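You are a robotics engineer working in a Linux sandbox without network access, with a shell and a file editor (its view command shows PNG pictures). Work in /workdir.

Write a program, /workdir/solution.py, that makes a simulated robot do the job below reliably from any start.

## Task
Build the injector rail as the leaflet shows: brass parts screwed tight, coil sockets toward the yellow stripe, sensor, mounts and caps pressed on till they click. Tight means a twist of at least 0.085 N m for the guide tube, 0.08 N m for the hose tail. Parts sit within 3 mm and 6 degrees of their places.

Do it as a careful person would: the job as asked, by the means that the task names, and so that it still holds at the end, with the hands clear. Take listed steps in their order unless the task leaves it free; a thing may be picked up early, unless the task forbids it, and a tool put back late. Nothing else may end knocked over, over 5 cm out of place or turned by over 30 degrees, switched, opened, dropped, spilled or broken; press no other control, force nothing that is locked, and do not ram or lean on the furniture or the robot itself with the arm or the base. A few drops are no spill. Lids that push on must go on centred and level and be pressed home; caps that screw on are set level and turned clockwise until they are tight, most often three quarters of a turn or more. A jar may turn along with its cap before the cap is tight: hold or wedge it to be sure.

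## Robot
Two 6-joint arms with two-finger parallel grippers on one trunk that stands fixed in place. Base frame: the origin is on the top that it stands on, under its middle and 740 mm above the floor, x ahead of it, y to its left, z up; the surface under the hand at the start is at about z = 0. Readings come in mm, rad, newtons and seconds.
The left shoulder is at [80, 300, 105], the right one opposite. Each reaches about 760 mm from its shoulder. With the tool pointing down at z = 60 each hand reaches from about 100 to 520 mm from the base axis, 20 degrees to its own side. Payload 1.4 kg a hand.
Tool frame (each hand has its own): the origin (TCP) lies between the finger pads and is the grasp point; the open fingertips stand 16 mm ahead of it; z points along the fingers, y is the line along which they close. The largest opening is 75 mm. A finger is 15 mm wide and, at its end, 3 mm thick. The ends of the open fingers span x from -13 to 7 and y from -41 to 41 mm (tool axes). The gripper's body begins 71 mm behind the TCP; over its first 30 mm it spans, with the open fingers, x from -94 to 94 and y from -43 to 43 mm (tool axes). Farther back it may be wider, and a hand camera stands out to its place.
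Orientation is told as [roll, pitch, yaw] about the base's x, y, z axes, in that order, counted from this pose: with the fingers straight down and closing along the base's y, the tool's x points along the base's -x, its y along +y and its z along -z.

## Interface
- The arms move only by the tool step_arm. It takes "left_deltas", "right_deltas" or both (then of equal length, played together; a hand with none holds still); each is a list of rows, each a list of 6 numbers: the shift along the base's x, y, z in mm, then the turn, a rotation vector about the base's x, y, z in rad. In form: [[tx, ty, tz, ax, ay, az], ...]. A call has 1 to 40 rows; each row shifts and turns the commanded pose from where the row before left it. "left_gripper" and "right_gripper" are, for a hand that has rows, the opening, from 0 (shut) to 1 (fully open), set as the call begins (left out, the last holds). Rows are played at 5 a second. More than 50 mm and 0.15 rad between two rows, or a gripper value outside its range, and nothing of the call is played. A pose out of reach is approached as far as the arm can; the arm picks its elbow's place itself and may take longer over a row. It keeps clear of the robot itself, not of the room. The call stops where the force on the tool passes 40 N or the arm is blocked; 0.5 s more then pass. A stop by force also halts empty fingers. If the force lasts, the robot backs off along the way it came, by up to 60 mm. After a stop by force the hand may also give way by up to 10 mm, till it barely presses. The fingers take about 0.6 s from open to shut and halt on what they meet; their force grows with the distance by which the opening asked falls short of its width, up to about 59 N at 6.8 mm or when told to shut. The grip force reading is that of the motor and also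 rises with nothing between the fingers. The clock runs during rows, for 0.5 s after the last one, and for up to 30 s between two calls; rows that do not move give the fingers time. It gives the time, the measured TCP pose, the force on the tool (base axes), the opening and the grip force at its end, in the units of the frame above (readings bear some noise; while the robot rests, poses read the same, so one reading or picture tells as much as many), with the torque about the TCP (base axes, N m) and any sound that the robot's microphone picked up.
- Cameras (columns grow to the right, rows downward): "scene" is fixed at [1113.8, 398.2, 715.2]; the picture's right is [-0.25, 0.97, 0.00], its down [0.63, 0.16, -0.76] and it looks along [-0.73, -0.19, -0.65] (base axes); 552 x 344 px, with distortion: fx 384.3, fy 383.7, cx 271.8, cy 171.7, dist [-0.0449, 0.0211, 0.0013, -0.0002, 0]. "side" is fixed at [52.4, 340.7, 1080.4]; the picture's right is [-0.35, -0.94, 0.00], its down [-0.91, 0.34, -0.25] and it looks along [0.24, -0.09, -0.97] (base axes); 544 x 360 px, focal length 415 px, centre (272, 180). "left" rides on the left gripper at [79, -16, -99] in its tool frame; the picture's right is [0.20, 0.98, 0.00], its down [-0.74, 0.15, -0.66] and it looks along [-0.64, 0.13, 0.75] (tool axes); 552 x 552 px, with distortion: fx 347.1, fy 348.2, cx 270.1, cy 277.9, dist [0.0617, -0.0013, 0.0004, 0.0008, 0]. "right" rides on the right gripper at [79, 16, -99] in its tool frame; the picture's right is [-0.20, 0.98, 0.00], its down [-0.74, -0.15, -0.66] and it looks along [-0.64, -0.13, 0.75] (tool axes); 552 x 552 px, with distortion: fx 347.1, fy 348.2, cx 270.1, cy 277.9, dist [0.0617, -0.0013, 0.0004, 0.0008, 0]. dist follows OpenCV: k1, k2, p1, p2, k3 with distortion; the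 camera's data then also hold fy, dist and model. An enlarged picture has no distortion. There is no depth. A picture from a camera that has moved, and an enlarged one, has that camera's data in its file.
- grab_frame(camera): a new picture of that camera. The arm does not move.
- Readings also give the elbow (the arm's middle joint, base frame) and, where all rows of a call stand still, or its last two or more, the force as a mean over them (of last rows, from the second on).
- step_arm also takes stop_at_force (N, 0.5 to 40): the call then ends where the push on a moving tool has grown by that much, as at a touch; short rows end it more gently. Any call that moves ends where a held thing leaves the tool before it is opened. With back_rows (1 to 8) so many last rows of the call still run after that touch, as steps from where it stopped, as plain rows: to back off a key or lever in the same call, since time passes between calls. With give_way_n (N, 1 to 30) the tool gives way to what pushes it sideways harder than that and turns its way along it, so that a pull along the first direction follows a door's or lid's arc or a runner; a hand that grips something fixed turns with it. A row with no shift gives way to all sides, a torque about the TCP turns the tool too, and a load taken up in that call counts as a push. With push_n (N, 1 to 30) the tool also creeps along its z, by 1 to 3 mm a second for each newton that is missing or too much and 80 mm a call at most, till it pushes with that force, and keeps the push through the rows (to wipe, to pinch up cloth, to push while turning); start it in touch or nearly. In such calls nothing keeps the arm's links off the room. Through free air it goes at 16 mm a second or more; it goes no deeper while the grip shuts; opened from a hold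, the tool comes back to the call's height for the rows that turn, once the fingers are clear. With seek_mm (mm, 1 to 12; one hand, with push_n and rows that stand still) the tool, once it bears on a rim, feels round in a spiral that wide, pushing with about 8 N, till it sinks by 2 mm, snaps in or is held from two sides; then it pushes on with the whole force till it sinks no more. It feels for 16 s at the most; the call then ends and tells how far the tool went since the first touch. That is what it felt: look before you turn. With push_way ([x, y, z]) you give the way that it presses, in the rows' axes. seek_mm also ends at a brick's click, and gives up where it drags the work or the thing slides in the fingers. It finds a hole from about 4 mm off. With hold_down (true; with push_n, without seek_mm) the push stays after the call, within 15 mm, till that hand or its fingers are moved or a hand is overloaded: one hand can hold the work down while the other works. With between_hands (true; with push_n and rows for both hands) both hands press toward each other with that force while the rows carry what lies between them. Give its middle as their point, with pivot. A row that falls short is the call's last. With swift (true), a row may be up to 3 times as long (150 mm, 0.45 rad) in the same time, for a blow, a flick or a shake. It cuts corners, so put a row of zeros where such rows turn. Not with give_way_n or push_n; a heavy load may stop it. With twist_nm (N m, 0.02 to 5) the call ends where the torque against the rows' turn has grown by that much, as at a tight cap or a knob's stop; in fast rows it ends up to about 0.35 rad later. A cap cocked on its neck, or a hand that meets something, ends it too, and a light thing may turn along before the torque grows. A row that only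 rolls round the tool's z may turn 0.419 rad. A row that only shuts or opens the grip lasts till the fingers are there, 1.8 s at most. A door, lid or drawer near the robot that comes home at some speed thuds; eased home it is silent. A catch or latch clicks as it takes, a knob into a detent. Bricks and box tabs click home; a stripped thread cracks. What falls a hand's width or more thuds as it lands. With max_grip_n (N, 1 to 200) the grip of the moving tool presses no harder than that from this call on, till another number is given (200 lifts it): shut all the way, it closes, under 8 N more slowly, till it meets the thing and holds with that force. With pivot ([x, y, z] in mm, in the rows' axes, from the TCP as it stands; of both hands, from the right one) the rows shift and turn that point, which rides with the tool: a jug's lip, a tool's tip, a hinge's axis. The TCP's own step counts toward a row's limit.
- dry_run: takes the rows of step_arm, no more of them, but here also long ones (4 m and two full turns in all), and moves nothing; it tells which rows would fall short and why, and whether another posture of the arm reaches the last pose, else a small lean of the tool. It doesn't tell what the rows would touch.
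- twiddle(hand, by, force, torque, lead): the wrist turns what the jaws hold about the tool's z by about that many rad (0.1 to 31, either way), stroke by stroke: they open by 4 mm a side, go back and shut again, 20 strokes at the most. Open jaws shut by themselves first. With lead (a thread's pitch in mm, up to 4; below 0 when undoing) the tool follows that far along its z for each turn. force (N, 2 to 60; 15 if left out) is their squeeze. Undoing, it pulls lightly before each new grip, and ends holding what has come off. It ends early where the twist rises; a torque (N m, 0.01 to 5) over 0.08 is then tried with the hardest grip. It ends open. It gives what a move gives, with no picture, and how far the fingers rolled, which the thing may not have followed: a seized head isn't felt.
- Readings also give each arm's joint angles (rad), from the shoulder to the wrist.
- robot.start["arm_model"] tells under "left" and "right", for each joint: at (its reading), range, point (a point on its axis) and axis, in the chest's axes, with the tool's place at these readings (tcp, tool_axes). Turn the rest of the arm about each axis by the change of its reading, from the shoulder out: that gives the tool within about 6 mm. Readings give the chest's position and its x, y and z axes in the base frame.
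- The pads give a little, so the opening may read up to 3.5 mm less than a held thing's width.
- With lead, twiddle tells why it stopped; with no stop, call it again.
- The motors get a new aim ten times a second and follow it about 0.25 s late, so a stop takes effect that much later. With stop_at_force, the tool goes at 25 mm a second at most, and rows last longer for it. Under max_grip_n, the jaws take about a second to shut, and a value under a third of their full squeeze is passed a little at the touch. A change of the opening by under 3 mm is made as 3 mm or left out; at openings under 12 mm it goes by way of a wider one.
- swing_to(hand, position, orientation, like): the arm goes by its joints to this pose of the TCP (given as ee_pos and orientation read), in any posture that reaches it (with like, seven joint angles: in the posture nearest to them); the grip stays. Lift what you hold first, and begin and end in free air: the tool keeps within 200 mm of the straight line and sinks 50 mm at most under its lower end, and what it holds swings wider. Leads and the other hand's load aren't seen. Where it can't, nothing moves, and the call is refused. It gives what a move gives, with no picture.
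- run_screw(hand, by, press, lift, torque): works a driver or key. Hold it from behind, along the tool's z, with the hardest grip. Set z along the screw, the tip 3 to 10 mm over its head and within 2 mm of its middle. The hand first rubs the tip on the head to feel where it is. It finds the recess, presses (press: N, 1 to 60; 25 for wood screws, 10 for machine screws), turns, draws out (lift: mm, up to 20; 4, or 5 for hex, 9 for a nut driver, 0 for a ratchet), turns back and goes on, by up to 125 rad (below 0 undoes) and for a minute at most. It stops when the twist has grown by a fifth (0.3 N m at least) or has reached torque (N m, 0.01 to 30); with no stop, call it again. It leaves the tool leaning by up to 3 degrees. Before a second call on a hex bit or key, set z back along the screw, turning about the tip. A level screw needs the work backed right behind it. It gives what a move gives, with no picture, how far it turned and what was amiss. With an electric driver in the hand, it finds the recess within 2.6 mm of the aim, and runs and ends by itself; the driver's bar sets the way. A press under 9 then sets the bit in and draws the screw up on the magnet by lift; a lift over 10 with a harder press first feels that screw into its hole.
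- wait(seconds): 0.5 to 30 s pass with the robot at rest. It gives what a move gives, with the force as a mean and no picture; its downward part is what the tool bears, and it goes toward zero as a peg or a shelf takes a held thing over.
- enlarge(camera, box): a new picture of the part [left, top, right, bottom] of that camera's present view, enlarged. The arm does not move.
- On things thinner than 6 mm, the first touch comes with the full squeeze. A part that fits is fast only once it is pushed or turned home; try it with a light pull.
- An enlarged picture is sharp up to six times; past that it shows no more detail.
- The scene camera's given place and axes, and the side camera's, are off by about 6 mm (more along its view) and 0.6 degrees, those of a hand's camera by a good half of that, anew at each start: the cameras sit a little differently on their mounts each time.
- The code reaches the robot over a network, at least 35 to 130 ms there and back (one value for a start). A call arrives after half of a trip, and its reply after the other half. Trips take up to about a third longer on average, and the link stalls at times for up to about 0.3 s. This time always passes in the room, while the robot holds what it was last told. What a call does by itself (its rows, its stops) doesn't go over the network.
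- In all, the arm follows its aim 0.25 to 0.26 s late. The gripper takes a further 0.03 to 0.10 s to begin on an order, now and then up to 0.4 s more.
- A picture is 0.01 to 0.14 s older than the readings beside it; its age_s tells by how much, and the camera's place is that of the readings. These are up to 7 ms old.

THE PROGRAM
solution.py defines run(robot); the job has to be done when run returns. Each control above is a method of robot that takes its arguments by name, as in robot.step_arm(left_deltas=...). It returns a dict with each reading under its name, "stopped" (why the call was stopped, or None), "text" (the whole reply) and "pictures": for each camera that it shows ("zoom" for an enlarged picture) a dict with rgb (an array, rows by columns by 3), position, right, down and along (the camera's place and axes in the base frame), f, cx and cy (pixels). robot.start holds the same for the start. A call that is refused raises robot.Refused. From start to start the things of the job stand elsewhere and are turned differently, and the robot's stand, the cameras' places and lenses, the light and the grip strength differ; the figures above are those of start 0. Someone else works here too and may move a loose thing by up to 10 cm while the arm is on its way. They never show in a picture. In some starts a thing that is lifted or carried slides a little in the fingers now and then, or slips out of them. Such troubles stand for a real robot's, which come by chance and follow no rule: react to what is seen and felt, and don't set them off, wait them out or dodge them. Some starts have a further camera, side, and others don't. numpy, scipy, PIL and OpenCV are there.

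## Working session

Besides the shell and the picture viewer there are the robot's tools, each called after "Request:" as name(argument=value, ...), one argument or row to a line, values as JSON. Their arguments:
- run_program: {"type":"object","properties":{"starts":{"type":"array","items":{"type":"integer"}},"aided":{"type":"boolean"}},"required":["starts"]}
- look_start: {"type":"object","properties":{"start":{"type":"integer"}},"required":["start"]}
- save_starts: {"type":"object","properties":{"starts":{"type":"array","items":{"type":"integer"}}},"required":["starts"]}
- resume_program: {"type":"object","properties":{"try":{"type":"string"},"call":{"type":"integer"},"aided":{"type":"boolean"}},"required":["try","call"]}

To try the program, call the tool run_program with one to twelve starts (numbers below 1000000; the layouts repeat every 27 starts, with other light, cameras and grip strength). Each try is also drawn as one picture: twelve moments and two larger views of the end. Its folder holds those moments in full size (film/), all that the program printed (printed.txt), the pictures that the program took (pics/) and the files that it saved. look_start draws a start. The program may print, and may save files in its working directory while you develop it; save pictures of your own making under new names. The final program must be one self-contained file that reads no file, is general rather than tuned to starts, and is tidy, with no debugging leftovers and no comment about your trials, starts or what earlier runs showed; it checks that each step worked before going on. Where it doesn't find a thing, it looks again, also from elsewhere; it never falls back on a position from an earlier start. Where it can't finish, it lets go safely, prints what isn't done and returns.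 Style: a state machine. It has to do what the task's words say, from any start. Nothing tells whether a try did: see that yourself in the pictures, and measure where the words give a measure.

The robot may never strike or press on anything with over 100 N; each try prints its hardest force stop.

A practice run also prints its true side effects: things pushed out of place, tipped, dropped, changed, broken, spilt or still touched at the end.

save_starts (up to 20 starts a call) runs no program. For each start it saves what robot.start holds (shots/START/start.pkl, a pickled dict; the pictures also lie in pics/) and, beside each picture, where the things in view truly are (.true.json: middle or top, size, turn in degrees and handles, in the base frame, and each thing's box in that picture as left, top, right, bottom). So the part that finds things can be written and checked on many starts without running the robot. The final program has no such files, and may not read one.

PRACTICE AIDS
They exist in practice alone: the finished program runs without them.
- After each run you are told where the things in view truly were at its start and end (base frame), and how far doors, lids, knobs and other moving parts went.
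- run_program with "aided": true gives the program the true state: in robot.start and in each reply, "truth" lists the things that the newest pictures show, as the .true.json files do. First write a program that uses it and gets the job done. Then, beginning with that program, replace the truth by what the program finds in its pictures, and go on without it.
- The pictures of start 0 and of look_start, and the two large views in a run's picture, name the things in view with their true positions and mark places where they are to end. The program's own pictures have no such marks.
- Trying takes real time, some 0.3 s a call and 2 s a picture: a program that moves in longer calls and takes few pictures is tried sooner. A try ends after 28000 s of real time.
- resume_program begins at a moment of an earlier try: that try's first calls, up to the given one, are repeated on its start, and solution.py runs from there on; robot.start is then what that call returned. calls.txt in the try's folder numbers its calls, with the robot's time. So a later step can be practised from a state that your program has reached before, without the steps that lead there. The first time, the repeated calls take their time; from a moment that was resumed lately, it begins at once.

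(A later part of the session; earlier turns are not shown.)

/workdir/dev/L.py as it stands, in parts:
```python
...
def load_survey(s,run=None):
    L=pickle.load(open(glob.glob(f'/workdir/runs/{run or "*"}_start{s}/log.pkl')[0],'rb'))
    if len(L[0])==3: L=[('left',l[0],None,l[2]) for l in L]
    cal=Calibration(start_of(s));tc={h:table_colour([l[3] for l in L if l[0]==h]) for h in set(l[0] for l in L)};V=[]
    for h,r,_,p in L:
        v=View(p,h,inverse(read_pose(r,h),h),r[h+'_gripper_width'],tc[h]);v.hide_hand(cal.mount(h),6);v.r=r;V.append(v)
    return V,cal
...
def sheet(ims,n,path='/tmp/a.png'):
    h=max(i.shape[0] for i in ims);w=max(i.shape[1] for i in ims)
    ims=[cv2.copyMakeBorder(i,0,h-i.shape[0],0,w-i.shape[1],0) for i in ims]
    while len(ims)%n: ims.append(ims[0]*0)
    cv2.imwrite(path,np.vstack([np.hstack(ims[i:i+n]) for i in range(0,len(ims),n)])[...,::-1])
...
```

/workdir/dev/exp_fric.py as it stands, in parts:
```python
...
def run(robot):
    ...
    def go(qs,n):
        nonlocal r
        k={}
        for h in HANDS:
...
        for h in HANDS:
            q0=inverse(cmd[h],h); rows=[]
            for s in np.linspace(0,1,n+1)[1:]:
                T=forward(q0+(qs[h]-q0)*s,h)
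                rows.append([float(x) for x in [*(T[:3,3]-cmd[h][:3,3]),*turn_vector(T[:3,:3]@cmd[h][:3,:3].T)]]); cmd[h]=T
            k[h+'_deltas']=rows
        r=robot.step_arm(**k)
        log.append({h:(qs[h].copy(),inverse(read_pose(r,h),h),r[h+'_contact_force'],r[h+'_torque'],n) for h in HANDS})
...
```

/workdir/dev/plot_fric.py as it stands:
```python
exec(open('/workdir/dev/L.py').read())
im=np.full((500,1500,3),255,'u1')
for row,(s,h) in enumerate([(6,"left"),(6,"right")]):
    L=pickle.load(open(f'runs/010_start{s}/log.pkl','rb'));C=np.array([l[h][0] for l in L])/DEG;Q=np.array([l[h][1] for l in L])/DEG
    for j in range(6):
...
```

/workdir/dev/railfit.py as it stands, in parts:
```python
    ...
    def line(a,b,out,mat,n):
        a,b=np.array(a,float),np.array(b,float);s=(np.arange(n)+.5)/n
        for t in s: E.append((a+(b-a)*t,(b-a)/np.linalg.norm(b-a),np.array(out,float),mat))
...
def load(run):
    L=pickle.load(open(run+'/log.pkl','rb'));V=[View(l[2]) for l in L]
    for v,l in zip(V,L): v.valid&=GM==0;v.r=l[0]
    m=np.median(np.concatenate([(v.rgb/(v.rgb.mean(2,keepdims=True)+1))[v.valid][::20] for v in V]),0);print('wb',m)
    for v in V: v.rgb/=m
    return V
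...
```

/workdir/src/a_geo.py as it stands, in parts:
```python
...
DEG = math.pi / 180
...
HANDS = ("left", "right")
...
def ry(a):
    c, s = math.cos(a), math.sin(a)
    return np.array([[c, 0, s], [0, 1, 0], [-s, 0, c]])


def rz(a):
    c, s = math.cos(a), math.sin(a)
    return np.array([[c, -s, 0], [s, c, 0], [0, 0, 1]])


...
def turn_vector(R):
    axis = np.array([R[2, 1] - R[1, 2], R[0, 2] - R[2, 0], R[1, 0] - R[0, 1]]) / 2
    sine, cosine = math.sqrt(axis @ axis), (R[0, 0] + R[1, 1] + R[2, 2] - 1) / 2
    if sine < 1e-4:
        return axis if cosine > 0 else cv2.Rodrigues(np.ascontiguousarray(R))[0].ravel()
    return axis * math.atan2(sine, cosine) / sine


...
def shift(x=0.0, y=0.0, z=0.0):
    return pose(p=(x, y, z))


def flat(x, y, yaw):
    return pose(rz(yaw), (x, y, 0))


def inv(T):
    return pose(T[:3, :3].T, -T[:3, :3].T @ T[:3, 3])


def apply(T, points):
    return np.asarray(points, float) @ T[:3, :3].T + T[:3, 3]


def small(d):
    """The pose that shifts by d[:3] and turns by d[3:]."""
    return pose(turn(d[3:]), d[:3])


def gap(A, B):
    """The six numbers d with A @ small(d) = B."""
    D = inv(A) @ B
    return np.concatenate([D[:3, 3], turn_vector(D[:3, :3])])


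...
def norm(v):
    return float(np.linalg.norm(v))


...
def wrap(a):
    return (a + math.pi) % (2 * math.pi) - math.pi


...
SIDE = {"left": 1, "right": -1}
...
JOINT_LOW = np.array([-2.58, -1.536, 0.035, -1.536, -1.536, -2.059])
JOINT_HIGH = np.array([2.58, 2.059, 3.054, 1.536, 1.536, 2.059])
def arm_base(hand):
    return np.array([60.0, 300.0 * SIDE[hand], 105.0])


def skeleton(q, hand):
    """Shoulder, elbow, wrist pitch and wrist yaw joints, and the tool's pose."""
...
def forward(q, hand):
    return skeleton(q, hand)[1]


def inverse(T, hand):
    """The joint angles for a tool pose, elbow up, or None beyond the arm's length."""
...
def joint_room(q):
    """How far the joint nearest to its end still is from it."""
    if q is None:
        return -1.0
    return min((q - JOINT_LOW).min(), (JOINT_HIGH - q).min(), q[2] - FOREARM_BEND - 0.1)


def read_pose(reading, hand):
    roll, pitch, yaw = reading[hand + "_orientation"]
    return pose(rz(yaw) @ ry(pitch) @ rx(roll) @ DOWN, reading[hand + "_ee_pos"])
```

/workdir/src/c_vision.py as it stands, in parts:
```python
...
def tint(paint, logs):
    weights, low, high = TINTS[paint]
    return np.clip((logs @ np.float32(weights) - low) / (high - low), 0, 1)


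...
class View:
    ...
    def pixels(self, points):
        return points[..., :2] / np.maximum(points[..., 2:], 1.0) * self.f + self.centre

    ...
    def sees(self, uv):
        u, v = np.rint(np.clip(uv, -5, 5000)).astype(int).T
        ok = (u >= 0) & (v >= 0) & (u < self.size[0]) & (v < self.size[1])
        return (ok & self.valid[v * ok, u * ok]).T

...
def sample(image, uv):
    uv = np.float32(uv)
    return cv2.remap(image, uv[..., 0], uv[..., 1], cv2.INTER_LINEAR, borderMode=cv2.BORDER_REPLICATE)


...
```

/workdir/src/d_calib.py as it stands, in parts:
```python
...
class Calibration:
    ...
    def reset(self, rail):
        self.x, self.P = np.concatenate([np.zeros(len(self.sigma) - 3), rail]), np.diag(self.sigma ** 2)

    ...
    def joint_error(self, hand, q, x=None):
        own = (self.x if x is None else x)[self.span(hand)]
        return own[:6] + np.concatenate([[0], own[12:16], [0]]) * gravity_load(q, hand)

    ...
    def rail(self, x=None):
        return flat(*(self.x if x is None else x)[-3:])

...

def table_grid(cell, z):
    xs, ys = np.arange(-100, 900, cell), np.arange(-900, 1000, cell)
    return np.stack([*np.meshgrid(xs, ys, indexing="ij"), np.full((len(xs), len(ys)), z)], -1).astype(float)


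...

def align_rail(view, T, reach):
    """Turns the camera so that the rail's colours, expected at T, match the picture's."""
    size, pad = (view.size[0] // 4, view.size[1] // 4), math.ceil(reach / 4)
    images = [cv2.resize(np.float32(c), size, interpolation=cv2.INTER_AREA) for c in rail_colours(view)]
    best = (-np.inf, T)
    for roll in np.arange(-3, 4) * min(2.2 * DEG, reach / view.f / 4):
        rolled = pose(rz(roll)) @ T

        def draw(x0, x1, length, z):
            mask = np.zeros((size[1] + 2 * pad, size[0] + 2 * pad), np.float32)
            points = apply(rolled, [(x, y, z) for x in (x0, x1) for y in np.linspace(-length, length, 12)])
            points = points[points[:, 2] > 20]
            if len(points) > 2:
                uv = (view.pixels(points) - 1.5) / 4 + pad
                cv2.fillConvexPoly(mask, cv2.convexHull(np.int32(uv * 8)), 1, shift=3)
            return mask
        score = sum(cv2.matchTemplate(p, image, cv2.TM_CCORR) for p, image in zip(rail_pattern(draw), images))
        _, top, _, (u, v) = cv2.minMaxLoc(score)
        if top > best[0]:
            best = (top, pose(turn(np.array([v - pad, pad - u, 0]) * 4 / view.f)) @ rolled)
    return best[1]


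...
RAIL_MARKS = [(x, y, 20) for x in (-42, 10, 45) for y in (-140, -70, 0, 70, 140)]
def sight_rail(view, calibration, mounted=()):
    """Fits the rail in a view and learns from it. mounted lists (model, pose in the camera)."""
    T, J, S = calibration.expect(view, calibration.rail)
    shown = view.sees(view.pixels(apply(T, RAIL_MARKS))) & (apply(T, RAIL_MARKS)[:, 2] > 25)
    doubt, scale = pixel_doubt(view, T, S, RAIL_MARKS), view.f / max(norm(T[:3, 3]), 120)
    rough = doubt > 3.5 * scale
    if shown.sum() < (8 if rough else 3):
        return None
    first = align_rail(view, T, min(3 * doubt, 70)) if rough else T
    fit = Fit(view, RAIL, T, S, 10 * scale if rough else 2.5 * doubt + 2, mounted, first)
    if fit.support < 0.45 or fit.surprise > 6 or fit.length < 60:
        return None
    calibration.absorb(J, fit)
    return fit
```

Request:
run_program(
  starts=[0,6],
)

```text
start 0: the program crashed; ended at 82 s after 88 calls; force stops 0; side effects: none; picture: runs/009_start0/film.png
truly, at the start (base frame, mm): plunger middle [505.0, 112.0, 13.0], turned -59.0 degrees; injector coil middle [173.0, 92.0, 14.0], turned 153.0 degrees; plunger middle [476.0, -133.0, 13.0], turned -12.0 degrees; injector coil middle [428.0, 80.0, 14.0], turned 104.0 degrees; plunger middle [406.0, 149.0, 13.0], turned 46.0 degrees; injector coil middle [379.0, 378.0, 14.0], turned 15.0 degrees; plunger middle [80.0, -22.0, 13.0], turned -127.0 degrees; injector coil middle [444.0, 235.0, 14.0], turned -154.0 degrees; guide tube middle [351.0, 483.0, 10.0], turned -8.0 degrees; coil cap middle [352.0, -183.0, 8.0], turned -120.0 degrees; guide tube middle [266.0, 465.0, 10.0], turned -32.0 degrees; coil cap middle [445.0, 134.0, 8.0], turned -98.0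 degrees; guide tube middle [653.0, 457.0, 10.0], turned 97.0 degrees; coil cap middle [415.0, -12.0, 8.0], turned 142.0 degrees; guide tube middle [211.0, 366.0, 10.0], turned -71.0 degrees; coil cap middle [470.0, 6.0, 8.0], turned 173.0 degrees
truly, at the end (base frame, mm): plunger middle [505.0, 112.0, 13.0], turned -59.0 degrees; injector coil middle [173.0, 92.0, 14.0], turned 153.0 degrees; plunger middle [476.0, -133.0, 13.0], turned -12.0 degrees; injector coil middle [428.0, 80.0, 14.0], turned 104.0 degrees; plunger middle [406.0, 149.0, 13.0], turned 46.0 degrees; injector coil middle [379.0, 378.0, 14.0], turned 15.0 degrees; plunger middle [80.0, -22.0, 13.0], turned -127.0 degrees; injector coil middle [444.0, 235.0, 14.0], turned -154.0 degrees; guide tube middle [351.0, 483.0, 10.0], turned -8.0 degrees; coil cap middle [352.0, -183.0, 8.0], turned -120.0 degrees; guide tube middle [266.0, 465.0, 10.0], turned -32.0 degrees; coil cap middle [445.0, 134.0, 8.0], turned -98.0 degrees; guide tube middle [653.0, 457.0, 10.0], turned 97.0 degrees; coil cap middle [415.0, -12.0, 8.0], turned 142.0 degrees; guide tube middle [211.0, 366.0, 10.0], turned -71.0 degrees; coil cap middle [470.0, 6.0, 8.0], turned 173.0 degrees
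Traceback (most recent call last):
  File "solution.py", line 186, in run
    a=rng.choice([.1,.3,1.5]); c={h:q[h]+rng.normal(0,1,6)*np.array([1,1,1,2,2,2])*a*DEG for h in HANDS}; go(c,3 if a>1 else 1)
                                                                                                          ~~^^^^^^^^^^^^^^^^^^^
  File "solution.py", line 177, in go
    r=robot.step_arm(**k)
Refused: row 1 steps farther than a row can; nothing moved

start 6: the program crashed; ended at 76 s after 88 calls; force stops 0; side effects: none; picture: runs/009_start6/film.png
truly, at the start (base frame, mm): plunger middle [515.0, -82.0, 13.0], turned -106.0 degrees; injector coil middle [229.0, 228.0, 14.0], turned -175.0 degrees; plunger middle [541.0, 148.0, 13.0], turned 31.0 degrees; injector coil middle [510.0, 334.0, 14.0], turned 72.0 degrees; plunger middle [389.0, 29.0, 13.0], turned -19.0 degrees; injector coil middle [452.0, 203.0, 14.0], turned -30.0 degrees; plunger middle [533.0, 68.0, 13.0], turned -161.0 degrees; injector coil middle [427.0, 546.0, 14.0], turned -113.0 degrees; guide tube middle [394.0, 619.0, 10.0], turned 64.0 degrees; coil cap middle [177.0, 97.0, 8.0], turned 177.0 degrees; guide tube middle [635.0, 578.0, 10.0], turned -89.0 degrees; coil cap middle [390.0, -35.0, 8.0], turned -37.0 degrees; guide tube middle [236.0, 343.0, 10.0], turned -139.0 degrees; coil cap middle [254.0, 154.0, 8.0], turned -117.0 degrees; guide tube middle [414.0, 450.0, 10.0], turned 152.0 degrees; coil cap middle [457.0, -131.0, 8.0], turned 82.0 degrees
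truly, at the end (base frame, mm): plunger middle [515.0, -82.0, 13.0], turned -106.0 degrees; injector coil middle [229.0, 228.0, 14.0], turned -175.0 degrees; plunger middle [541.0, 148.0, 13.0], turned 31.0 degrees; injector coil middle [510.0, 334.0, 14.0], turned 72.0 degrees; plunger middle [389.0, 29.0, 13.0], turned -19.0 degrees; injector coil middle [452.0, 203.0, 14.0], turned -30.0 degrees; plunger middle [533.0, 68.0, 13.0], turned -161.0 degrees; injector coil middle [427.0, 546.0, 14.0], turned -113.0 degrees; guide tube middle [394.0, 619.0, 10.0], turned 64.0 degrees; coil cap middle [177.0, 97.0, 8.0], turned 177.0 degrees; guide tube middle [635.0, 578.0, 10.0], turned -89.0 degrees; coil cap middle [390.0, -35.0, 8.0], turned -37.0 degrees; guide tube middle [236.0, 343.0, 10.0], turned -139.0 degrees; coil cap middle [254.0, 154.0, 8.0], turned -117.0 degrees; guide tube middle [414.0, 450.0, 10.0], turned 152.0 degrees; coil cap middle [457.0, -131.0, 8.0], turned 82.0 degrees
Traceback (most recent call last):
  File "solution.py", line 186, in run
    a=rng.choice([.1,.3,1.5]); c={h:q[h]+rng.normal(0,1,6)*np.array([1,1,1,2,2,2])*a*DEG for h in HANDS}; go(c,3 if a>1 else 1)
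                                                                                                          ~~^^^^^^^^^^^^^^^^^^^
  File "solution.py", line 177, in go
    r=robot.step_arm(**k)
Refused: row 1 steps farther than a row can; nothing moved
```

```bash
cd /workdir && cat > /tmp/t.py <<'E'
exec(open('/workdir/dev/L.py').read())
im=np.full((1000,1500,3),255,'u1')
for row,(s,h) in enumerate([(0,'left'),(0,'right'),(6,'left'),(6,'right')]):
    L=pickle.load(open(f'runs/009_start{s}/log.pkl','rb'));C=np.array([l[h][0] for l in L])/DEG;Q=np.array([l[h][1] for l in L])/DEG
    for j in range(6):
        o=np.array([125+250*j,125+250*row]);cv2.line(im,(o[0]-120,o[1]),(o[0]+120,o[1]),(200,200,200));cv2.line(im,(o[0],o[1]-120),(o[0],o[1]+120),(200,200,200))
        k=200 if j<3 else 70
        for i in range(1,len(L)):
            if i==95: continue
            x=C[i,j]-Q[i-1,j];y=C[i,j]-Q[i,j]
            cv2.circle(im,tuple(np.int32(o+[np.clip(x*k/2,-120,120),-y*k])),2,((255,0,0) if i%95<45 else (0,0,255)) if i<95 else ((255,160,0) if i%95<45 else (0,170,0)),-1)
cv2.imwrite('/tmp/a.png',im[...,::-1])
E
python3 /tmp/t.py
```

```text
Traceback (most recent call last):
  File "/tmp/t.py", line 4, in <module>
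    L=pickle.load(open(f'runs/009_start{s}/log.pkl','rb'));C=np.array([l[h][0] for l in L])/DEG;Q=np.array([l[h][1] for l in L])/DEG
                  ~~~~^^^^^^^^^^^^^^^^^^^^^^^^^^^^^^^^^^^
FileNotFoundError: [Errno 2] No such file or directory: 'runs/009_start0/log.pkl'
```

View /tmp/a.png

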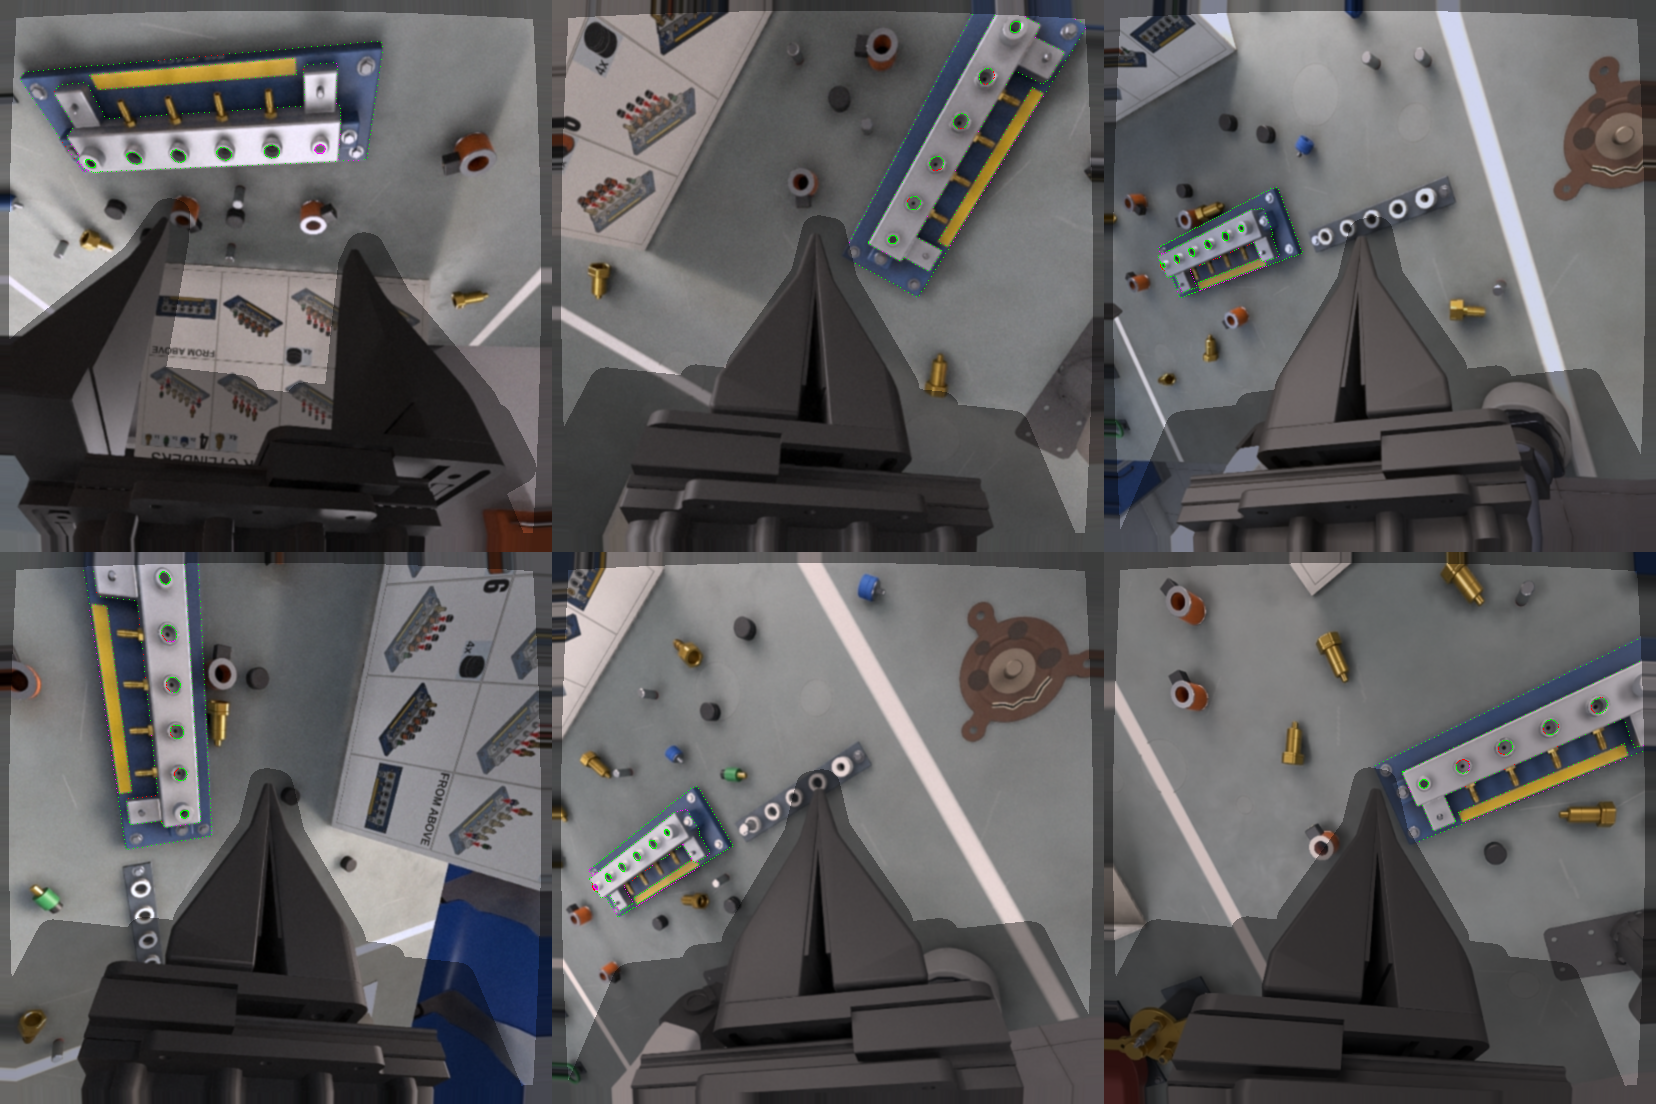

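```bash
cd /workdir && python3 - <<'E'
s=open('dev/exp_fric.py').read()
s=s.replace("        k={}\n","        k={}\n        for h in HANDS:\n            d=gap(cmd[h],forward(qs[h],h)); n=max(n,math.ceil(max(norm(d[:3])/35,norm(d[3:])/.11)))\n")
open('dev/exp_fric.py','w').write(s)
E
cat src/a_geo.py dev/exp_fric.py > solution.py; sed -i 's/009_start/010_start/; s/\[(0,.left.),(0,.right.),(6,.left.),(6,.right.)\]/[(6,"left"),(6,"right")]/; s/np.full((1000,1500/np.full((500,1500/' /tmp/t.py; cp /tmp/t.py dev/plot_fric.py
```

```text
(no output)
```

Request:
run_program(
  starts=[6],
)

```text
start 6: the program ran to its end; ended at 169 s after 190 calls; force stops 0; side effects: none; picture: runs/010_start6/film.png
truly, at the start (base frame, mm): plunger middle [515.0, -82.0, 13.0], turned -106.0 degrees; injector coil middle [229.0, 228.0, 14.0], turned -175.0 degrees; plunger middle [541.0, 148.0, 13.0], turned 31.0 degrees; injector coil middle [510.0, 334.0, 14.0], turned 72.0 degrees; plunger middle [389.0, 29.0, 13.0], turned -19.0 degrees; injector coil middle [452.0, 203.0, 14.0], turned -30.0 degrees; plunger middle [533.0, 68.0, 13.0], turned -161.0 degrees; injector coil middle [427.0, 546.0, 14.0], turned -113.0 degrees; guide tube middle [394.0, 619.0, 10.0], turned 64.0 degrees; coil cap middle [177.0, 97.0, 8.0], turned 177.0 degrees; guide tube middle [635.0, 578.0, 10.0], turned -89.0 degrees; coil cap middle [390.0, -35.0, 8.0], turned -37.0 degrees; guide tube middle [236.0, 343.0, 10.0], turned -139.0 degrees; coil cap middle [254.0, 154.0, 8.0], turned -117.0 degrees; guide tube middle [414.0, 450.0, 10.0], turned 152.0 degrees; coil cap middle [457.0, -131.0, 8.0], turned 82.0 degrees
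truly, at the end (base frame, mm): plunger middle [515.0, -82.0, 13.0], turned -106.0 degrees; injector coil middle [229.0, 228.0, 14.0], turned -175.0 degrees; plunger middle [541.0, 148.0, 13.0], turned 31.0 degrees; injector coil middle [510.0, 334.0, 14.0], turned 72.0 degrees; plunger middle [389.0, 29.0, 13.0], turned -19.0 degrees; injector coil middle [452.0, 203.0, 14.0], turned -30.0 degrees; plunger middle [533.0, 68.0, 13.0], turned -161.0 degrees; injector coil middle [427.0, 546.0, 14.0], turned -113.0 degrees; guide tube middle [394.0, 619.0, 10.0], turned 64.0 degrees; coil cap middle [177.0, 97.0, 8.0], turned 177.0 degrees; guide tube middle [635.0, 578.0, 10.0], turned -89.0 degrees; coil cap middle [390.0, -35.0, 8.0], turned -37.0 degrees; guide tube middle [236.0, 343.0, 10.0], turned -139.0 degrees; coil cap middle [254.0, 154.0, 8.0], turned -117.0 degrees; guide tube middle [414.0, 450.0, 10.0], turned 152.0 degrees; coil cap middle [457.0, -131.0, 8.0], turned 82.0 degrees
```

```bash
cd /workdir && python3 dev/plot_fric.py; python3 - <<'E'
exec(open('/workdir/dev/L.py').read())
L=pickle.load(open('runs/010_start6/log.pkl','rb'));h='left'
C=np.array([l[h][0] for l in L])/DEG;Q=np.array([l[h][1] for l in L])/DEG
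for i in range(0,45,2): print(i,(C[i]-C[0]),(Q[i]-C[0]))
E
```

```text
0 [0. 0. 0. 0. 0. 0.] [ 0.15  0.82 -0.48  0.46 -0.07 -0.43]
2 [0.1 0.1 0.1 0.3 0.3 0.3] [0.24 0.56 0.01 0.36 0.08 0.04]
4 [0.2 0.2 0.2 0.6 0.6 0.6] [ 0.07  0.54 -0.05  0.72  0.51  0.61]
6 [0.3 0.3 0.3 0.9 0.9 0.9] [ 0.22  0.49 -0.    0.71  0.85  0.98]
8 [0.4 0.4 0.4 1.2 1.2 1.2] [0.42 0.48 0.26 0.68 0.82 1.07]
10 [0.5 0.5 0.5 1.5 1.5 1.5] [0.28 0.59 0.39 1.21 1.35 1.49]
12 [0.4 0.4 0.4 1.2 1.2 1.2] [0.35 0.64 0.42 1.22 1.22 1.48]
14 [0.3 0.3 0.3 0.9 0.9 0.9] [0.2  0.61 0.39 1.17 1.25 1.12]
16 [0.2 0.2 0.2 0.6 0.6 0.6] [0.11 0.54 0.1  0.94 0.75 0.8 ]
18 [0.1 0.1 0.1 0.3 0.3 0.3] [-0.04  0.49 -0.11  0.5   0.71  0.56]
20 [ 0.  0.  0.  0. -0.  0.] [ 0.07  0.39 -0.18  0.1   0.26  0.05]
22 [-0.1 -0.1 -0.1 -0.3 -0.3 -0.3] [ 0.01  0.4  -0.22 -0.09 -0.3  -0.3 ]
24 [-0.2 -0.2 -0.2 -0.6 -0.6 -0.6] [-0.22  0.31 -0.25 -0.25 -0.27 -0.3 ]
26 [-0.3 -0.3 -0.3 -0.9 -0.9 -0.9] [-0.25  0.27 -0.33 -0.52 -0.76 -0.67]
28 [-0.2 -0.2 -0.2 -0.6 -0.6 -0.6] [-0.28  0.25 -0.39 -0.5  -0.75 -0.63]
30 [-0.1 -0.1 -0.1 -0.3 -0.3 -0.3] [-0.07  0.18 -0.25 -0.2  -0.49 -0.56]
32 [ 0.  0.  0.  0. -0.  0.] [-0.09  0.14 -0.21 -0.21  0.03 -0.19]
34 [0.1 0.1 0.1 0.3 0.3 0.3] [ 0.17  0.23  0.13  0.05  0.02 -0.06]
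36 [0.2 0.2 0.2 0.6 0.6 0.6] [0.18 0.27 0.16 0.14 0.57 0.45]
38 [0.3 0.3 0.3 0.9 0.9 0.9] [0.42 0.27 0.16 0.72 0.51 0.66]
40 [0.4 0.4 0.4 1.2 1.2 1.2] [0.31 0.28 0.26 0.77 0.89 1.18]
42 [0.5 0.5 0.5 1.5 1.5 1.5] [0.45 0.49 0.41 1.27 1.23 1.56]
44 [0.5 0.5 0.5 1.5 1.5 1.5] [0.3  0.39 0.52 1.17 1.36 1.59]
```

View /tmp/a.png

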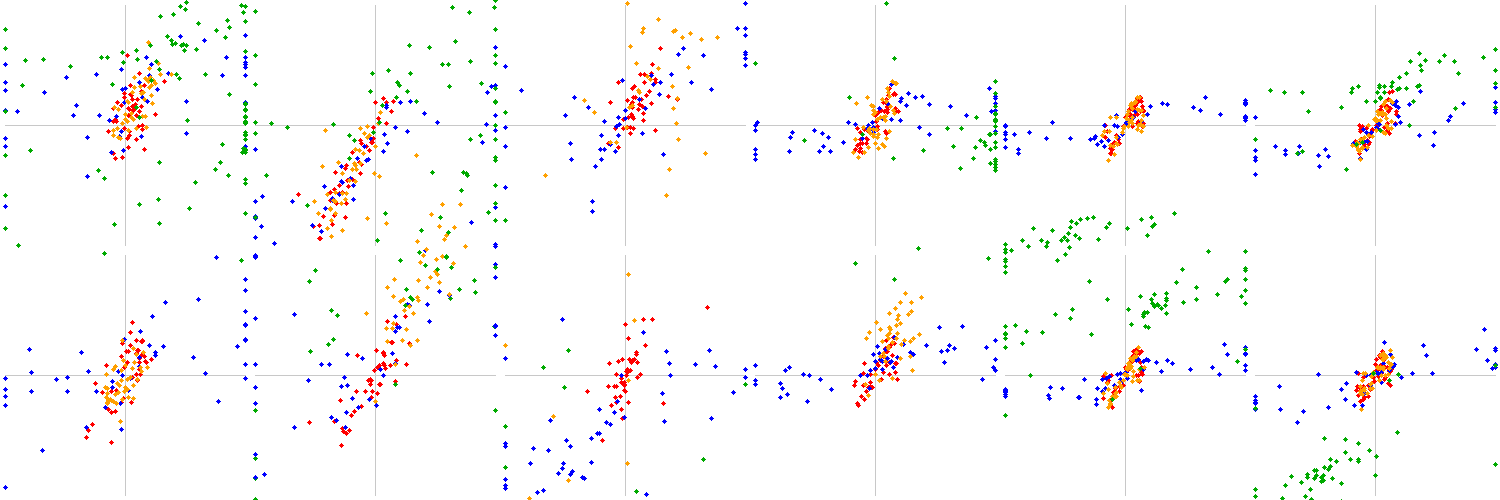

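```bash
cd /workdir && python3 - <<'E'
import pickle
L=pickle.load(open('runs/008_start6/log.pkl','rb'));sc=pickle.load(open('shots/6/start.pkl','rb'))['pictures']['scene']
for p in (sc,L[0][3]): print({k:v for k,v in p.items() if k!='rgb'})
E
cd src && cat > e_room.py <<'E'
# ----------------------------------------------------------------- obstacles

def block(T, x, y, z, radius=0.0):
    """An obstacle: a box in the frame T, grown sideways by a radius."""
    low, high = np.array([x, y, z], float).T
    return inv(T @ pose(p=(low + high) / 2)), (high - low) / 2, radius


def pillar(x, y, radius, top, bottom=0.0):
    return block(np.eye(4), (x, x), (y, y), (bottom, top), radius)


def distances(blocks, points):
    """Each point's distance from the nearest of some obstacles."""
    if not blocks:
        return np.full(len(points), np.inf)
    T, half, radius = (np.array(column) for column in zip(*blocks))
    d = np.abs(points @ T[:, :3, :3].transpose(0, 2, 1) + T[:, None, :3, 3]) - half[:, None]
    side = (np.hypot(np.maximum(d[..., 0], 0), np.maximum(d[..., 1], 0))
            + np.minimum(np.maximum(d[..., 0], d[..., 1]), 0) - radius[:, None])
    outside = np.hypot(np.maximum(side, 0), np.maximum(d[..., 2], 0))
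    return (outside + np.minimum(np.maximum(side, d[..., 2]), 0)).min(0)


def finger_balls():
    sections = [(16, -4.8, 2.5, 2), (9, -11, 3.4, 3), (2, -17.5, 4.3, 3), (-5, -24, 5.1, 4), (-12, -30, 6, 4),
                (-22, -39, 10, 4), (-32, -48, 14, 4), (-43, -66, 18, 5), (-49, -88, 21, 6), (-64, -93, 22, 6)]
    return np.array([(x, y, z, 0) for z, back, thick, n in sections
                     for x in np.linspace(back, 4.8, n) for y in (0, thick)])


FINGER_BALLS = finger_balls()
PALM_BALLS = np.array([(x, y, -68, 12) for x in np.linspace(-82, -6, 4) for y in np.linspace(-37, 37, 4)]
                      + [(-44, 0, z, 32) for z in (-100, -135, -166)] + [(-80, 0, -92, 18)]
                      + [(x, 0, -102, 8) for x in (0, 20, 40, 60)])


def tool_balls(hand, width):
    """Balls (x, y, z, radius) that stand for the hand, in the tool frame."""
    finger = FINGER_BALLS + [0, width / 2, 0, 0]
    return np.concatenate([finger, finger * [1, -1, 1, 1], PALM_BALLS, [(81, -16 * SIDE[hand], -101, 19)]])


def link_balls(q, hand):
    """Balls that stand for the arm between the shoulder and the hand."""
    shoulder, elbow, pitch, yaw = (np.array(p) for p in skeleton(q, hand)[0])
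    motor = yaw - 55 * rz(q[0]) @ ry(q[1] + q[2] + q[3])[:, 0]
    centres = [*np.linspace(shoulder, elbow, 6)[1:], *np.linspace(elbow, pitch, 6)[1:], motor]
    return np.column_stack([centres, [40] * 5 + [45] * 4 + [40, 36]])


def bounds(points):
    return list(zip(points.min(0), points.max(0)))


FIXED_BLOCKS = [pillar(0, 0, 30, 1200), pillar(0, 0, 55, 45)] + [pillar(*arm_base(h)[:2], 48, 140) for h in HANDS]


class Space:
    """What one arm, with a given opening and load, has to keep clear of."""

    def __init__(self, hand, blocks, width, load=()):
        self.hand, self.blocks = hand, blocks
        self.balls = np.concatenate([tool_balls(hand, width), np.reshape(load, (-1, 4))])
        self.centres = np.array([inv(T)[:3, 3] for T, _, _ in blocks])
        self.radii = np.array([norm(half) + radius for _, half, radius in blocks])

    def near(self, point, reach):
        return [self.blocks[i] for i in np.flatnonzero(np.linalg.norm(self.centres - point, axis=1) < self.radii + reach)]

    def room(self, q, tips_on_table=False):
        """The least clearance in this posture, up to 40 mm."""
        T, links = forward(q, self.hand), link_balls(q, self.hand)
        points, radii = apply(T, self.balls[:, :3]), self.balls[:, 3]
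        above = points[:, 2] - radii
        if tips_on_table:
            above = above[self.balls[:, 2] < -20]
        coarse = radii > 0
        own = np.linalg.norm(points[coarse, None] - links[:5, :3], axis=2) - radii[coarse, None] - links[:5, 3]
        hand = distances(self.near(apply(T, (-15, 0, -70)), 175), points) - radii
        arm = distances(self.near(links[7, :3], 260), links[3:, :3]) - links[3:, 3]
        return min(40.0, above.min(), hand.min(), arm.min(), own.min() + 10)

    def route_is_clear(self, route, margin):
        """Whether a route keeps the margin; near its ends it needs no more than they have."""
        ends = [(forward(q, self.hand), self.room(q) - 1.5) for q in (route[0], route[-1])]
        for a, b in zip(route, route[1:]):
            n = math.ceil(np.abs((b - a) * [500, 500, 450, 260, 190, 110]).sum() / 14) + 1
            for share in sorted(np.linspace(0, 1, n + 1), key=lambda s: abs(s - 0.5)):
                q = a + (b - a) * share
                tcp = forward(q, self.hand)[:3, 3]
                if self.room(q) < min(margin, *(room + 0.25 * norm(tcp - T[:3, 3]) for T, room in ends)):
                    return False
        return True

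    def raised(self, q, height):
        """A posture like q with the hand that much higher, tilted outward where the wrist needs it."""
        T = forward(q, self.hand)
        for tilt in np.arange(0, 50, 7) * DEG:
            for back in (0, 0.6):
                R = rz(q[0]) @ ry(-tilt) @ rz(-q[0]) @ T[:3, :3]
                up = inverse(pose(R, T[:3, 3] + rz(q[0]) @ [-back * height, 0, height]), self.hand)
                if joint_room(up) > 0.04:
                    return up
        return q

    def route(self, start, goal, margin=16.0):
        """Postures that lead from start to goal, as low as the things between them allow."""
        def vias():
            yield []
            low = [forward(q, self.hand)[2, 3] for q in (start, goal)]
            for level in (65, 90, 115, 140, 170, 210):
                ends = [self.raised(q, max(0.0, level - z)) for q, z in zip((start, goal), low)]
                yield ends
                yield [ends[0], self.raised((ends[0] + ends[1]) / 2, 45), ends[1]]
            ends = [self.raised(q, max(0.0, 130 - z)) for q, z in zip((start, goal), low)]
            for high in ((-0.3, 1.65, 1.45), (-0.6, 1.8, 1.45)):
                folded = [np.array([q[0], *high, 0, q[5]]) for q in (start, goal)]
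                yield [ends[0], *folded, ends[1]]
                yield folded
        for via in vias():
            if self.route_is_clear([start, *via, goal], margin):
                return [start, *via, goal]
        return self.route(start, goal, margin / 2) if margin > 6 else None


E
cat > f_arm.py <<'E'
# ---------------------------------------------------------------------- arms

FULL_WIDTH = 75.0
STILL = [0.0] * 6


class Trouble(Exception):
    """A step did not work out."""


class Arm:
    """Moves one arm. Poses and postures are true ones, as far as the calibration knows them."""

    def __init__(self, robot, hand, calibration):
        self.robot, self.hand, self.calibration = robot, hand, calibration
        self.reading = robot.start
        self.command = read_pose(self.reading, hand)
        self.table = None

    @property
    def read_q(self):
        q = inverse(read_pose(self.reading, self.hand), self.hand)
        if joint_room(q) > -0.1:
            return q
        j, s = self.reading[self.hand + "_joint angles"], SIDE[self.hand]
        return np.array([-s * j[0], j[1], j[3], j[4], s * (j[5] - math.pi / 2), s * j[6]])

    @property
    def q(self):
        return self.read_q + self.calibration.joint_error(self.hand, self.read_q)

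    @property
    def pose(self):
        return forward(self.q, self.hand)

    @property
    def width(self):
        return self.reading[self.hand + "_gripper_width"]

    def to_read(self, q):
        return q - self.calibration.joint_error(self.hand, q)

    def room_at(self, q):
        return -1.0 if q is None else min(joint_room(self.to_read(q)), joint_room(q) + 0.03)

    def solve(self, T, margin=0.05):
        q = inverse(T, self.hand)
        return q if self.room_at(q) > margin else None

    def aim(self, q):
        return forward(np.clip(self.to_read(q), JOINT_LOW + 0.012, JOINT_HIGH - 0.012), self.hand)

    def note(self, reading, freely=False, trust=0.25):
        """Takes in a reply. After a free move the command is still known, else it is the measured pose."""
        self.reading = reading
        measured = read_pose(reading, self.hand)
        freely = freely and not reading.get("stopped") and "out of reach" not in reading["text"]
        self.command = self.command @ small(trust * gap(self.command, measured)) if freely else measured
        return reading

    def send(self, rows, width=None, **options):
        if width is not None:
            options[self.hand + "_gripper"] = float(np.clip(width / FULL_WIDTH, 0, 1))
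        return self.robot.step_arm(**{self.hand + "_deltas": [[float(x) for x in row] for row in rows]}, **options)

    def play(self, aims, width=None, trust=0.25, **options):
        """Plays poses, given as the readings would have them."""
        for first in range(0, len(aims), 40):
            rows = []
            for T in aims[first:first + 40]:
                rows.append([*(T[:3, 3] - self.command[:3, 3]), *turn_vector(T[:3, :3] @ self.command[:3, :3].T)])
                self.command = T
            if self.note(self.send(rows, width, **options), "push_n" not in options, trust).get("stopped"):
                break
        return self.reading

    def follow(self, route, width=None, speed=1.0):
        """Goes through some postures, gently at the start and at the end."""
        route = [self.q, *route[1:]]
        dense = [a + (b - a) * s for a, b in zip(route, route[1:]) for s in np.linspace(0, 1, 30)]
        aims = [self.aim(q) for q in dense]
        steps = [gap(A, B) for A, B in zip(aims, aims[1:])]
        rows = np.cumsum([0] + [max(norm(d[:3]) / 36, norm(d[3:]) / 0.115) / speed + 1e-6 for d in steps])
        n = math.ceil(rows[-1]) + 1
        pace = np.cumsum([min(1.0, (i + 1) / 2, (n - i) / 2) for i in range(n)])
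        at = pace / pace[-1] * rows[-1]
        postures = np.column_stack([np.interp(at, rows, column) for column in np.transpose(dense)])
        aims = [self.aim(q) for q in postures]
        return self.play(aims + aims[-1:], width)

    def line(self, T, step):
        q = inverse(T, self.hand)
        if q is None:
            raise Trouble("a pose is out of reach")
        d = gap(self.command, self.aim(q))
        n = max(1, math.ceil(max(norm(d[:3]) / step, norm(d[3:]) / (0.008 * step))))
        return [self.command @ small(d * (i + 1) / n) for i in range(n)]

    def slide(self, T, step=12.0, width=None, **options):
        return self.play(self.line(T, step), width, **options)

    def settle(self, T, tolerance, point=(0, 0, 12), tries=6):
        """Corrects until a point of the tool is that near to its place; along the tool twice that will do."""
        for attempt in range(tries + 1):
            miss = (apply(self.pose, point) - apply(T, point)) @ T[:3, :3]
            if norm(miss * [1, 1, 0.5]) < tolerance * (1 + 0.08 * attempt) or attempt == tries:
                return norm(miss)
            self.command = self.command @ small(0.3 * gap(self.command, read_pose(self.reading, self.hand)))
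            self.slide(T, 6)

    def grip(self, width, rows=2, **options):
        return self.play([self.command] * rows, width, 0.0, **options)

    def picture(self, box=None):
        if box is None:
            return self.robot.grab_frame(camera=self.hand)["pictures"][self.hand]
        return self.robot.enlarge(camera=self.hand, box=box)["pictures"]["zoom"]


E
```

```text
{'position': array([953.7,  41.1, 955.8]), 'right': array([0.3371, 0.9415, 0.    ]), 'down': array([ 0.7691, -0.2754, -0.5768]), 'along': array([-0.543 ,  0.1944, -0.8169]), 'f': 397.6, 'cx': 271.8, 'cy': 171.7, 'fy': 397.0, 'dist': array([-0.0449,  0.0211,  0.0013, -0.0002,  0.    ]), 'model': 'radial', 'age_s': 0.105}
{'position': array([953.7,  41.1, 955.8]), 'right': array([0.3371, 0.9415, 0.    ]), 'down': array([ 0.7691, -0.2754, -0.5768]), 'along': array([-0.543 ,  0.1944, -0.8169]), 'f': 2356.2, 'cx': -244.4, 'cy': 622.7, 'age_s': 0.101}
```

```bash
cd /workdir && python3 - <<'E'
s=open('src/d_calib.py').read()
a=s.index('def table_grid');b=s.index('def align_rail')
s=s[:a]+'''def to_level(camera, rays, z):
    """Where rays of a camera meet a level plane; rays that don't point down end far away."""
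    rays = rays @ camera[:3, :3].T
    return camera[:3, 3] + rays * (camera[2, 3] - z) / np.maximum(-rays[..., 2:], 0.02)


def rail_guesses(views, calibration):
    """Places (x, y, yaw) where a yellow stripe of the right size lies on blue, the likeliest first."""
    guesses = []
    rim = [(x, y, 12) for x in (-30, 42) for y in range(-80, 81, 20)] + [(x, y, 12) for x in (-25, 25) for y in (-140, 140)]
    for view in views:
        camera = calibration.camera(view)
        yellow = np.uint8((tint("yellow", view.logs) > 0.6) & view.valid)
        for contour in cv2.findContours(yellow, cv2.RETR_EXTERNAL, cv2.CHAIN_APPROX_NONE)[0]:
            points = to_level(camera, view.rays(contour[:, 0]), 12)
            centre, (length, width), degrees = cv2.minAreaRect(np.float32(points[:, :2]))
            if not (135 < max(length, width) < 205 and min(length, width) < 45):
                continue
            for yaw in (degrees + 90 * (length > width) + np.array([0, 180])) * DEG:
                place = flat(*centre, yaw) @ shift(41.6)
                uv = view.pixels(apply(inv(camera) @ place, rim))
                blue = np.mean(tint("blue", sample(view.logs, uv[None])[0]) * view.sees(uv))
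                guesses.append((blue - abs(max(length, width) - 170) / 200, (*place[:2, 3], wrap(yaw))))
    return [place for score, place in sorted(guesses, reverse=True) if score > 0.1]


'''+s[b:]
s+='''def rail_marks_shown(view, calibration):
    place = apply(inv(calibration.camera(view)) @ calibration.rail(), RAIL_MARKS)
    return int((view.sees(view.pixels(place)) & (place[:, 2] > 25)).sum())


def find_rail(views, calibration):
    """Finds the rail in the views and calibrates on it."""
    for guess in rail_guesses(views, calibration)[:8]:
        calibration.reset(guess)
        ordered = sorted(views, key=lambda view: -rail_marks_shown(view, calibration))
        fits = [sight_rail(view, calibration) for view in ordered]
        if sum(fit is not None and fit.support > 0.6 for fit in fits) >= 3:
            return True
    calibration.reset((0, 0, 0))
    return False


'''
s=s.replace('''    shown = view.sees(view.pixels(apply(T, RAIL_MARKS))) & (apply(T, RAIL_MARKS)[:, 2] > 25)
    doubt, scale''','''    doubt, scale''').replace("if shown.sum() < (8 if rough else 3):","if rail_marks_shown(view, calibration) < (8 if rough else 3):")
open('src/d_calib.py','w').write(s)
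E
cat > /tmp/t.py <<'E'
exec(open('/workdir/dev/L.py').read())
LAY=pickle.load(open('dev/layouts.pkl','rb'));ims=[];C={}
for s in range(12):
    V,cal=load_survey(s,'007');t=time.time()
    ok=find_rail(V[:20],cal);C[s]=cal
    print(s,ok,cal.x[-3:]*[1,1,57.3],cal.x[:6]/DEG,cal.x[16:22]/DEG,'%.1f'%(time.time()-t))
    for t in LAY[s]:
        if t['name']!='plunger': continue
        o=[]
        for v in V[:20]:
            c=cal.camera(v);P=apply(inv(c),t['centre']);uv=v.pixels(P)
            if P[2]>0 and v.sees(uv+np.array([[0,0],[14,14],[-14,-14],[14,-14],[-14,14]])).all(): o.append((norm(P),v,uv))
        o.sort(key=lambda x:x[0])
        for d,v,uv in (o+o[-1:]*3)[:3] if o else []: ims.append(cv2.resize(cv2.getRectSubPix(v.rgb,(52,52),tuple(uv)),(104,104),interpolation=cv2.INTER_CUBIC).clip(0,255).astype('u1'))
pickle.dump({s:(c.x,c.P) for s,c in C.items()},open('dev/cal007.pkl','wb'))
sheet(ims,12)
E
python3 /tmp/t.py
```

```text
0 True [306.06 145.86  -1.61] [ 1.91 -0.23 -0.01  3.63 -0.8   1.8 ] [ 2.96 -0.31  0.61 -2.98 -2.84  3.8 ] 0.6
1 True [380.68 344.67  -5.63] [ 0.81 -0.46 -0.49 -0.65 -2.3   0.36] [ 1.09 -0.11 -0.36 -2.34 -1.8   4.38] 0.5
2 True [294.17 374.68   6.89] [-0.06 -1.29  2.32  1.21  1.08  3.17] [ 1.46  1.42  0.21 -0.8  -1.53  5.58] 0.6
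3 True [433.54 -18.17  84.88] [ 1.1  -0.41 -0.25  1.54  2.08 -0.8 ] [ 1.99 -0.49  0.4  -4.17  0.1   2.05] 0.6
4 True [325.46 417.74  -0.44] [-1.09 -0.14  0.5  -2.58  2.02  2.35] [-0.76  0.6   0.3  -0.17 -1.46  0.57] 0.5
5 True [315.43 429.09   3.28] [ 0.34 -0.02  0.76 -0.61 -1.93 -0.8 ] [0. 0. 0. 0. 0. 0.] 0.5
6 True [362.4  236.88   0.02] [ 1.62  0.09  0.35  1.44  0.42 -1.08] [ 1.94  1.19  0.86 -3.97 -1.22  3.14] 0.7
7 True [336.37 169.62  -1.8 ] [ 1.81 -0.15  0.79  2.53  1.9   1.06] [ 2.91  0.27 -0.07 -4.29 -0.77  2.64] 0.7
8 True [330.12 208.32   1.25] [ 0.19 -0.78  0.51 -1.51  0.41  0.29] [ 0.19  0.68  0.33 -2.16 -0.06  4.97] 0.7
9 True [325.36 415.56  -3.  ] [-0.44 -0.34 -0.83 -0.91  0.98 -0.15] [-1.08 -0.09  1.19 -0.99  2.25 -1.55] 0.5
10 True [324.88 358.52  -4.76] [-0.93 -0.29  0.62 -3.13  0.06  2.96] [-1.33  0.32  0.25  0.66 -1.04  0.29] 0.5
11 True [316.01 293.65  -0.58] [ 0.93 -0.27  1.11  3.15 -0.29  1.59] [ 0.38 -0.4   1.05  1.5  -0.76  0.17] 0.6
```

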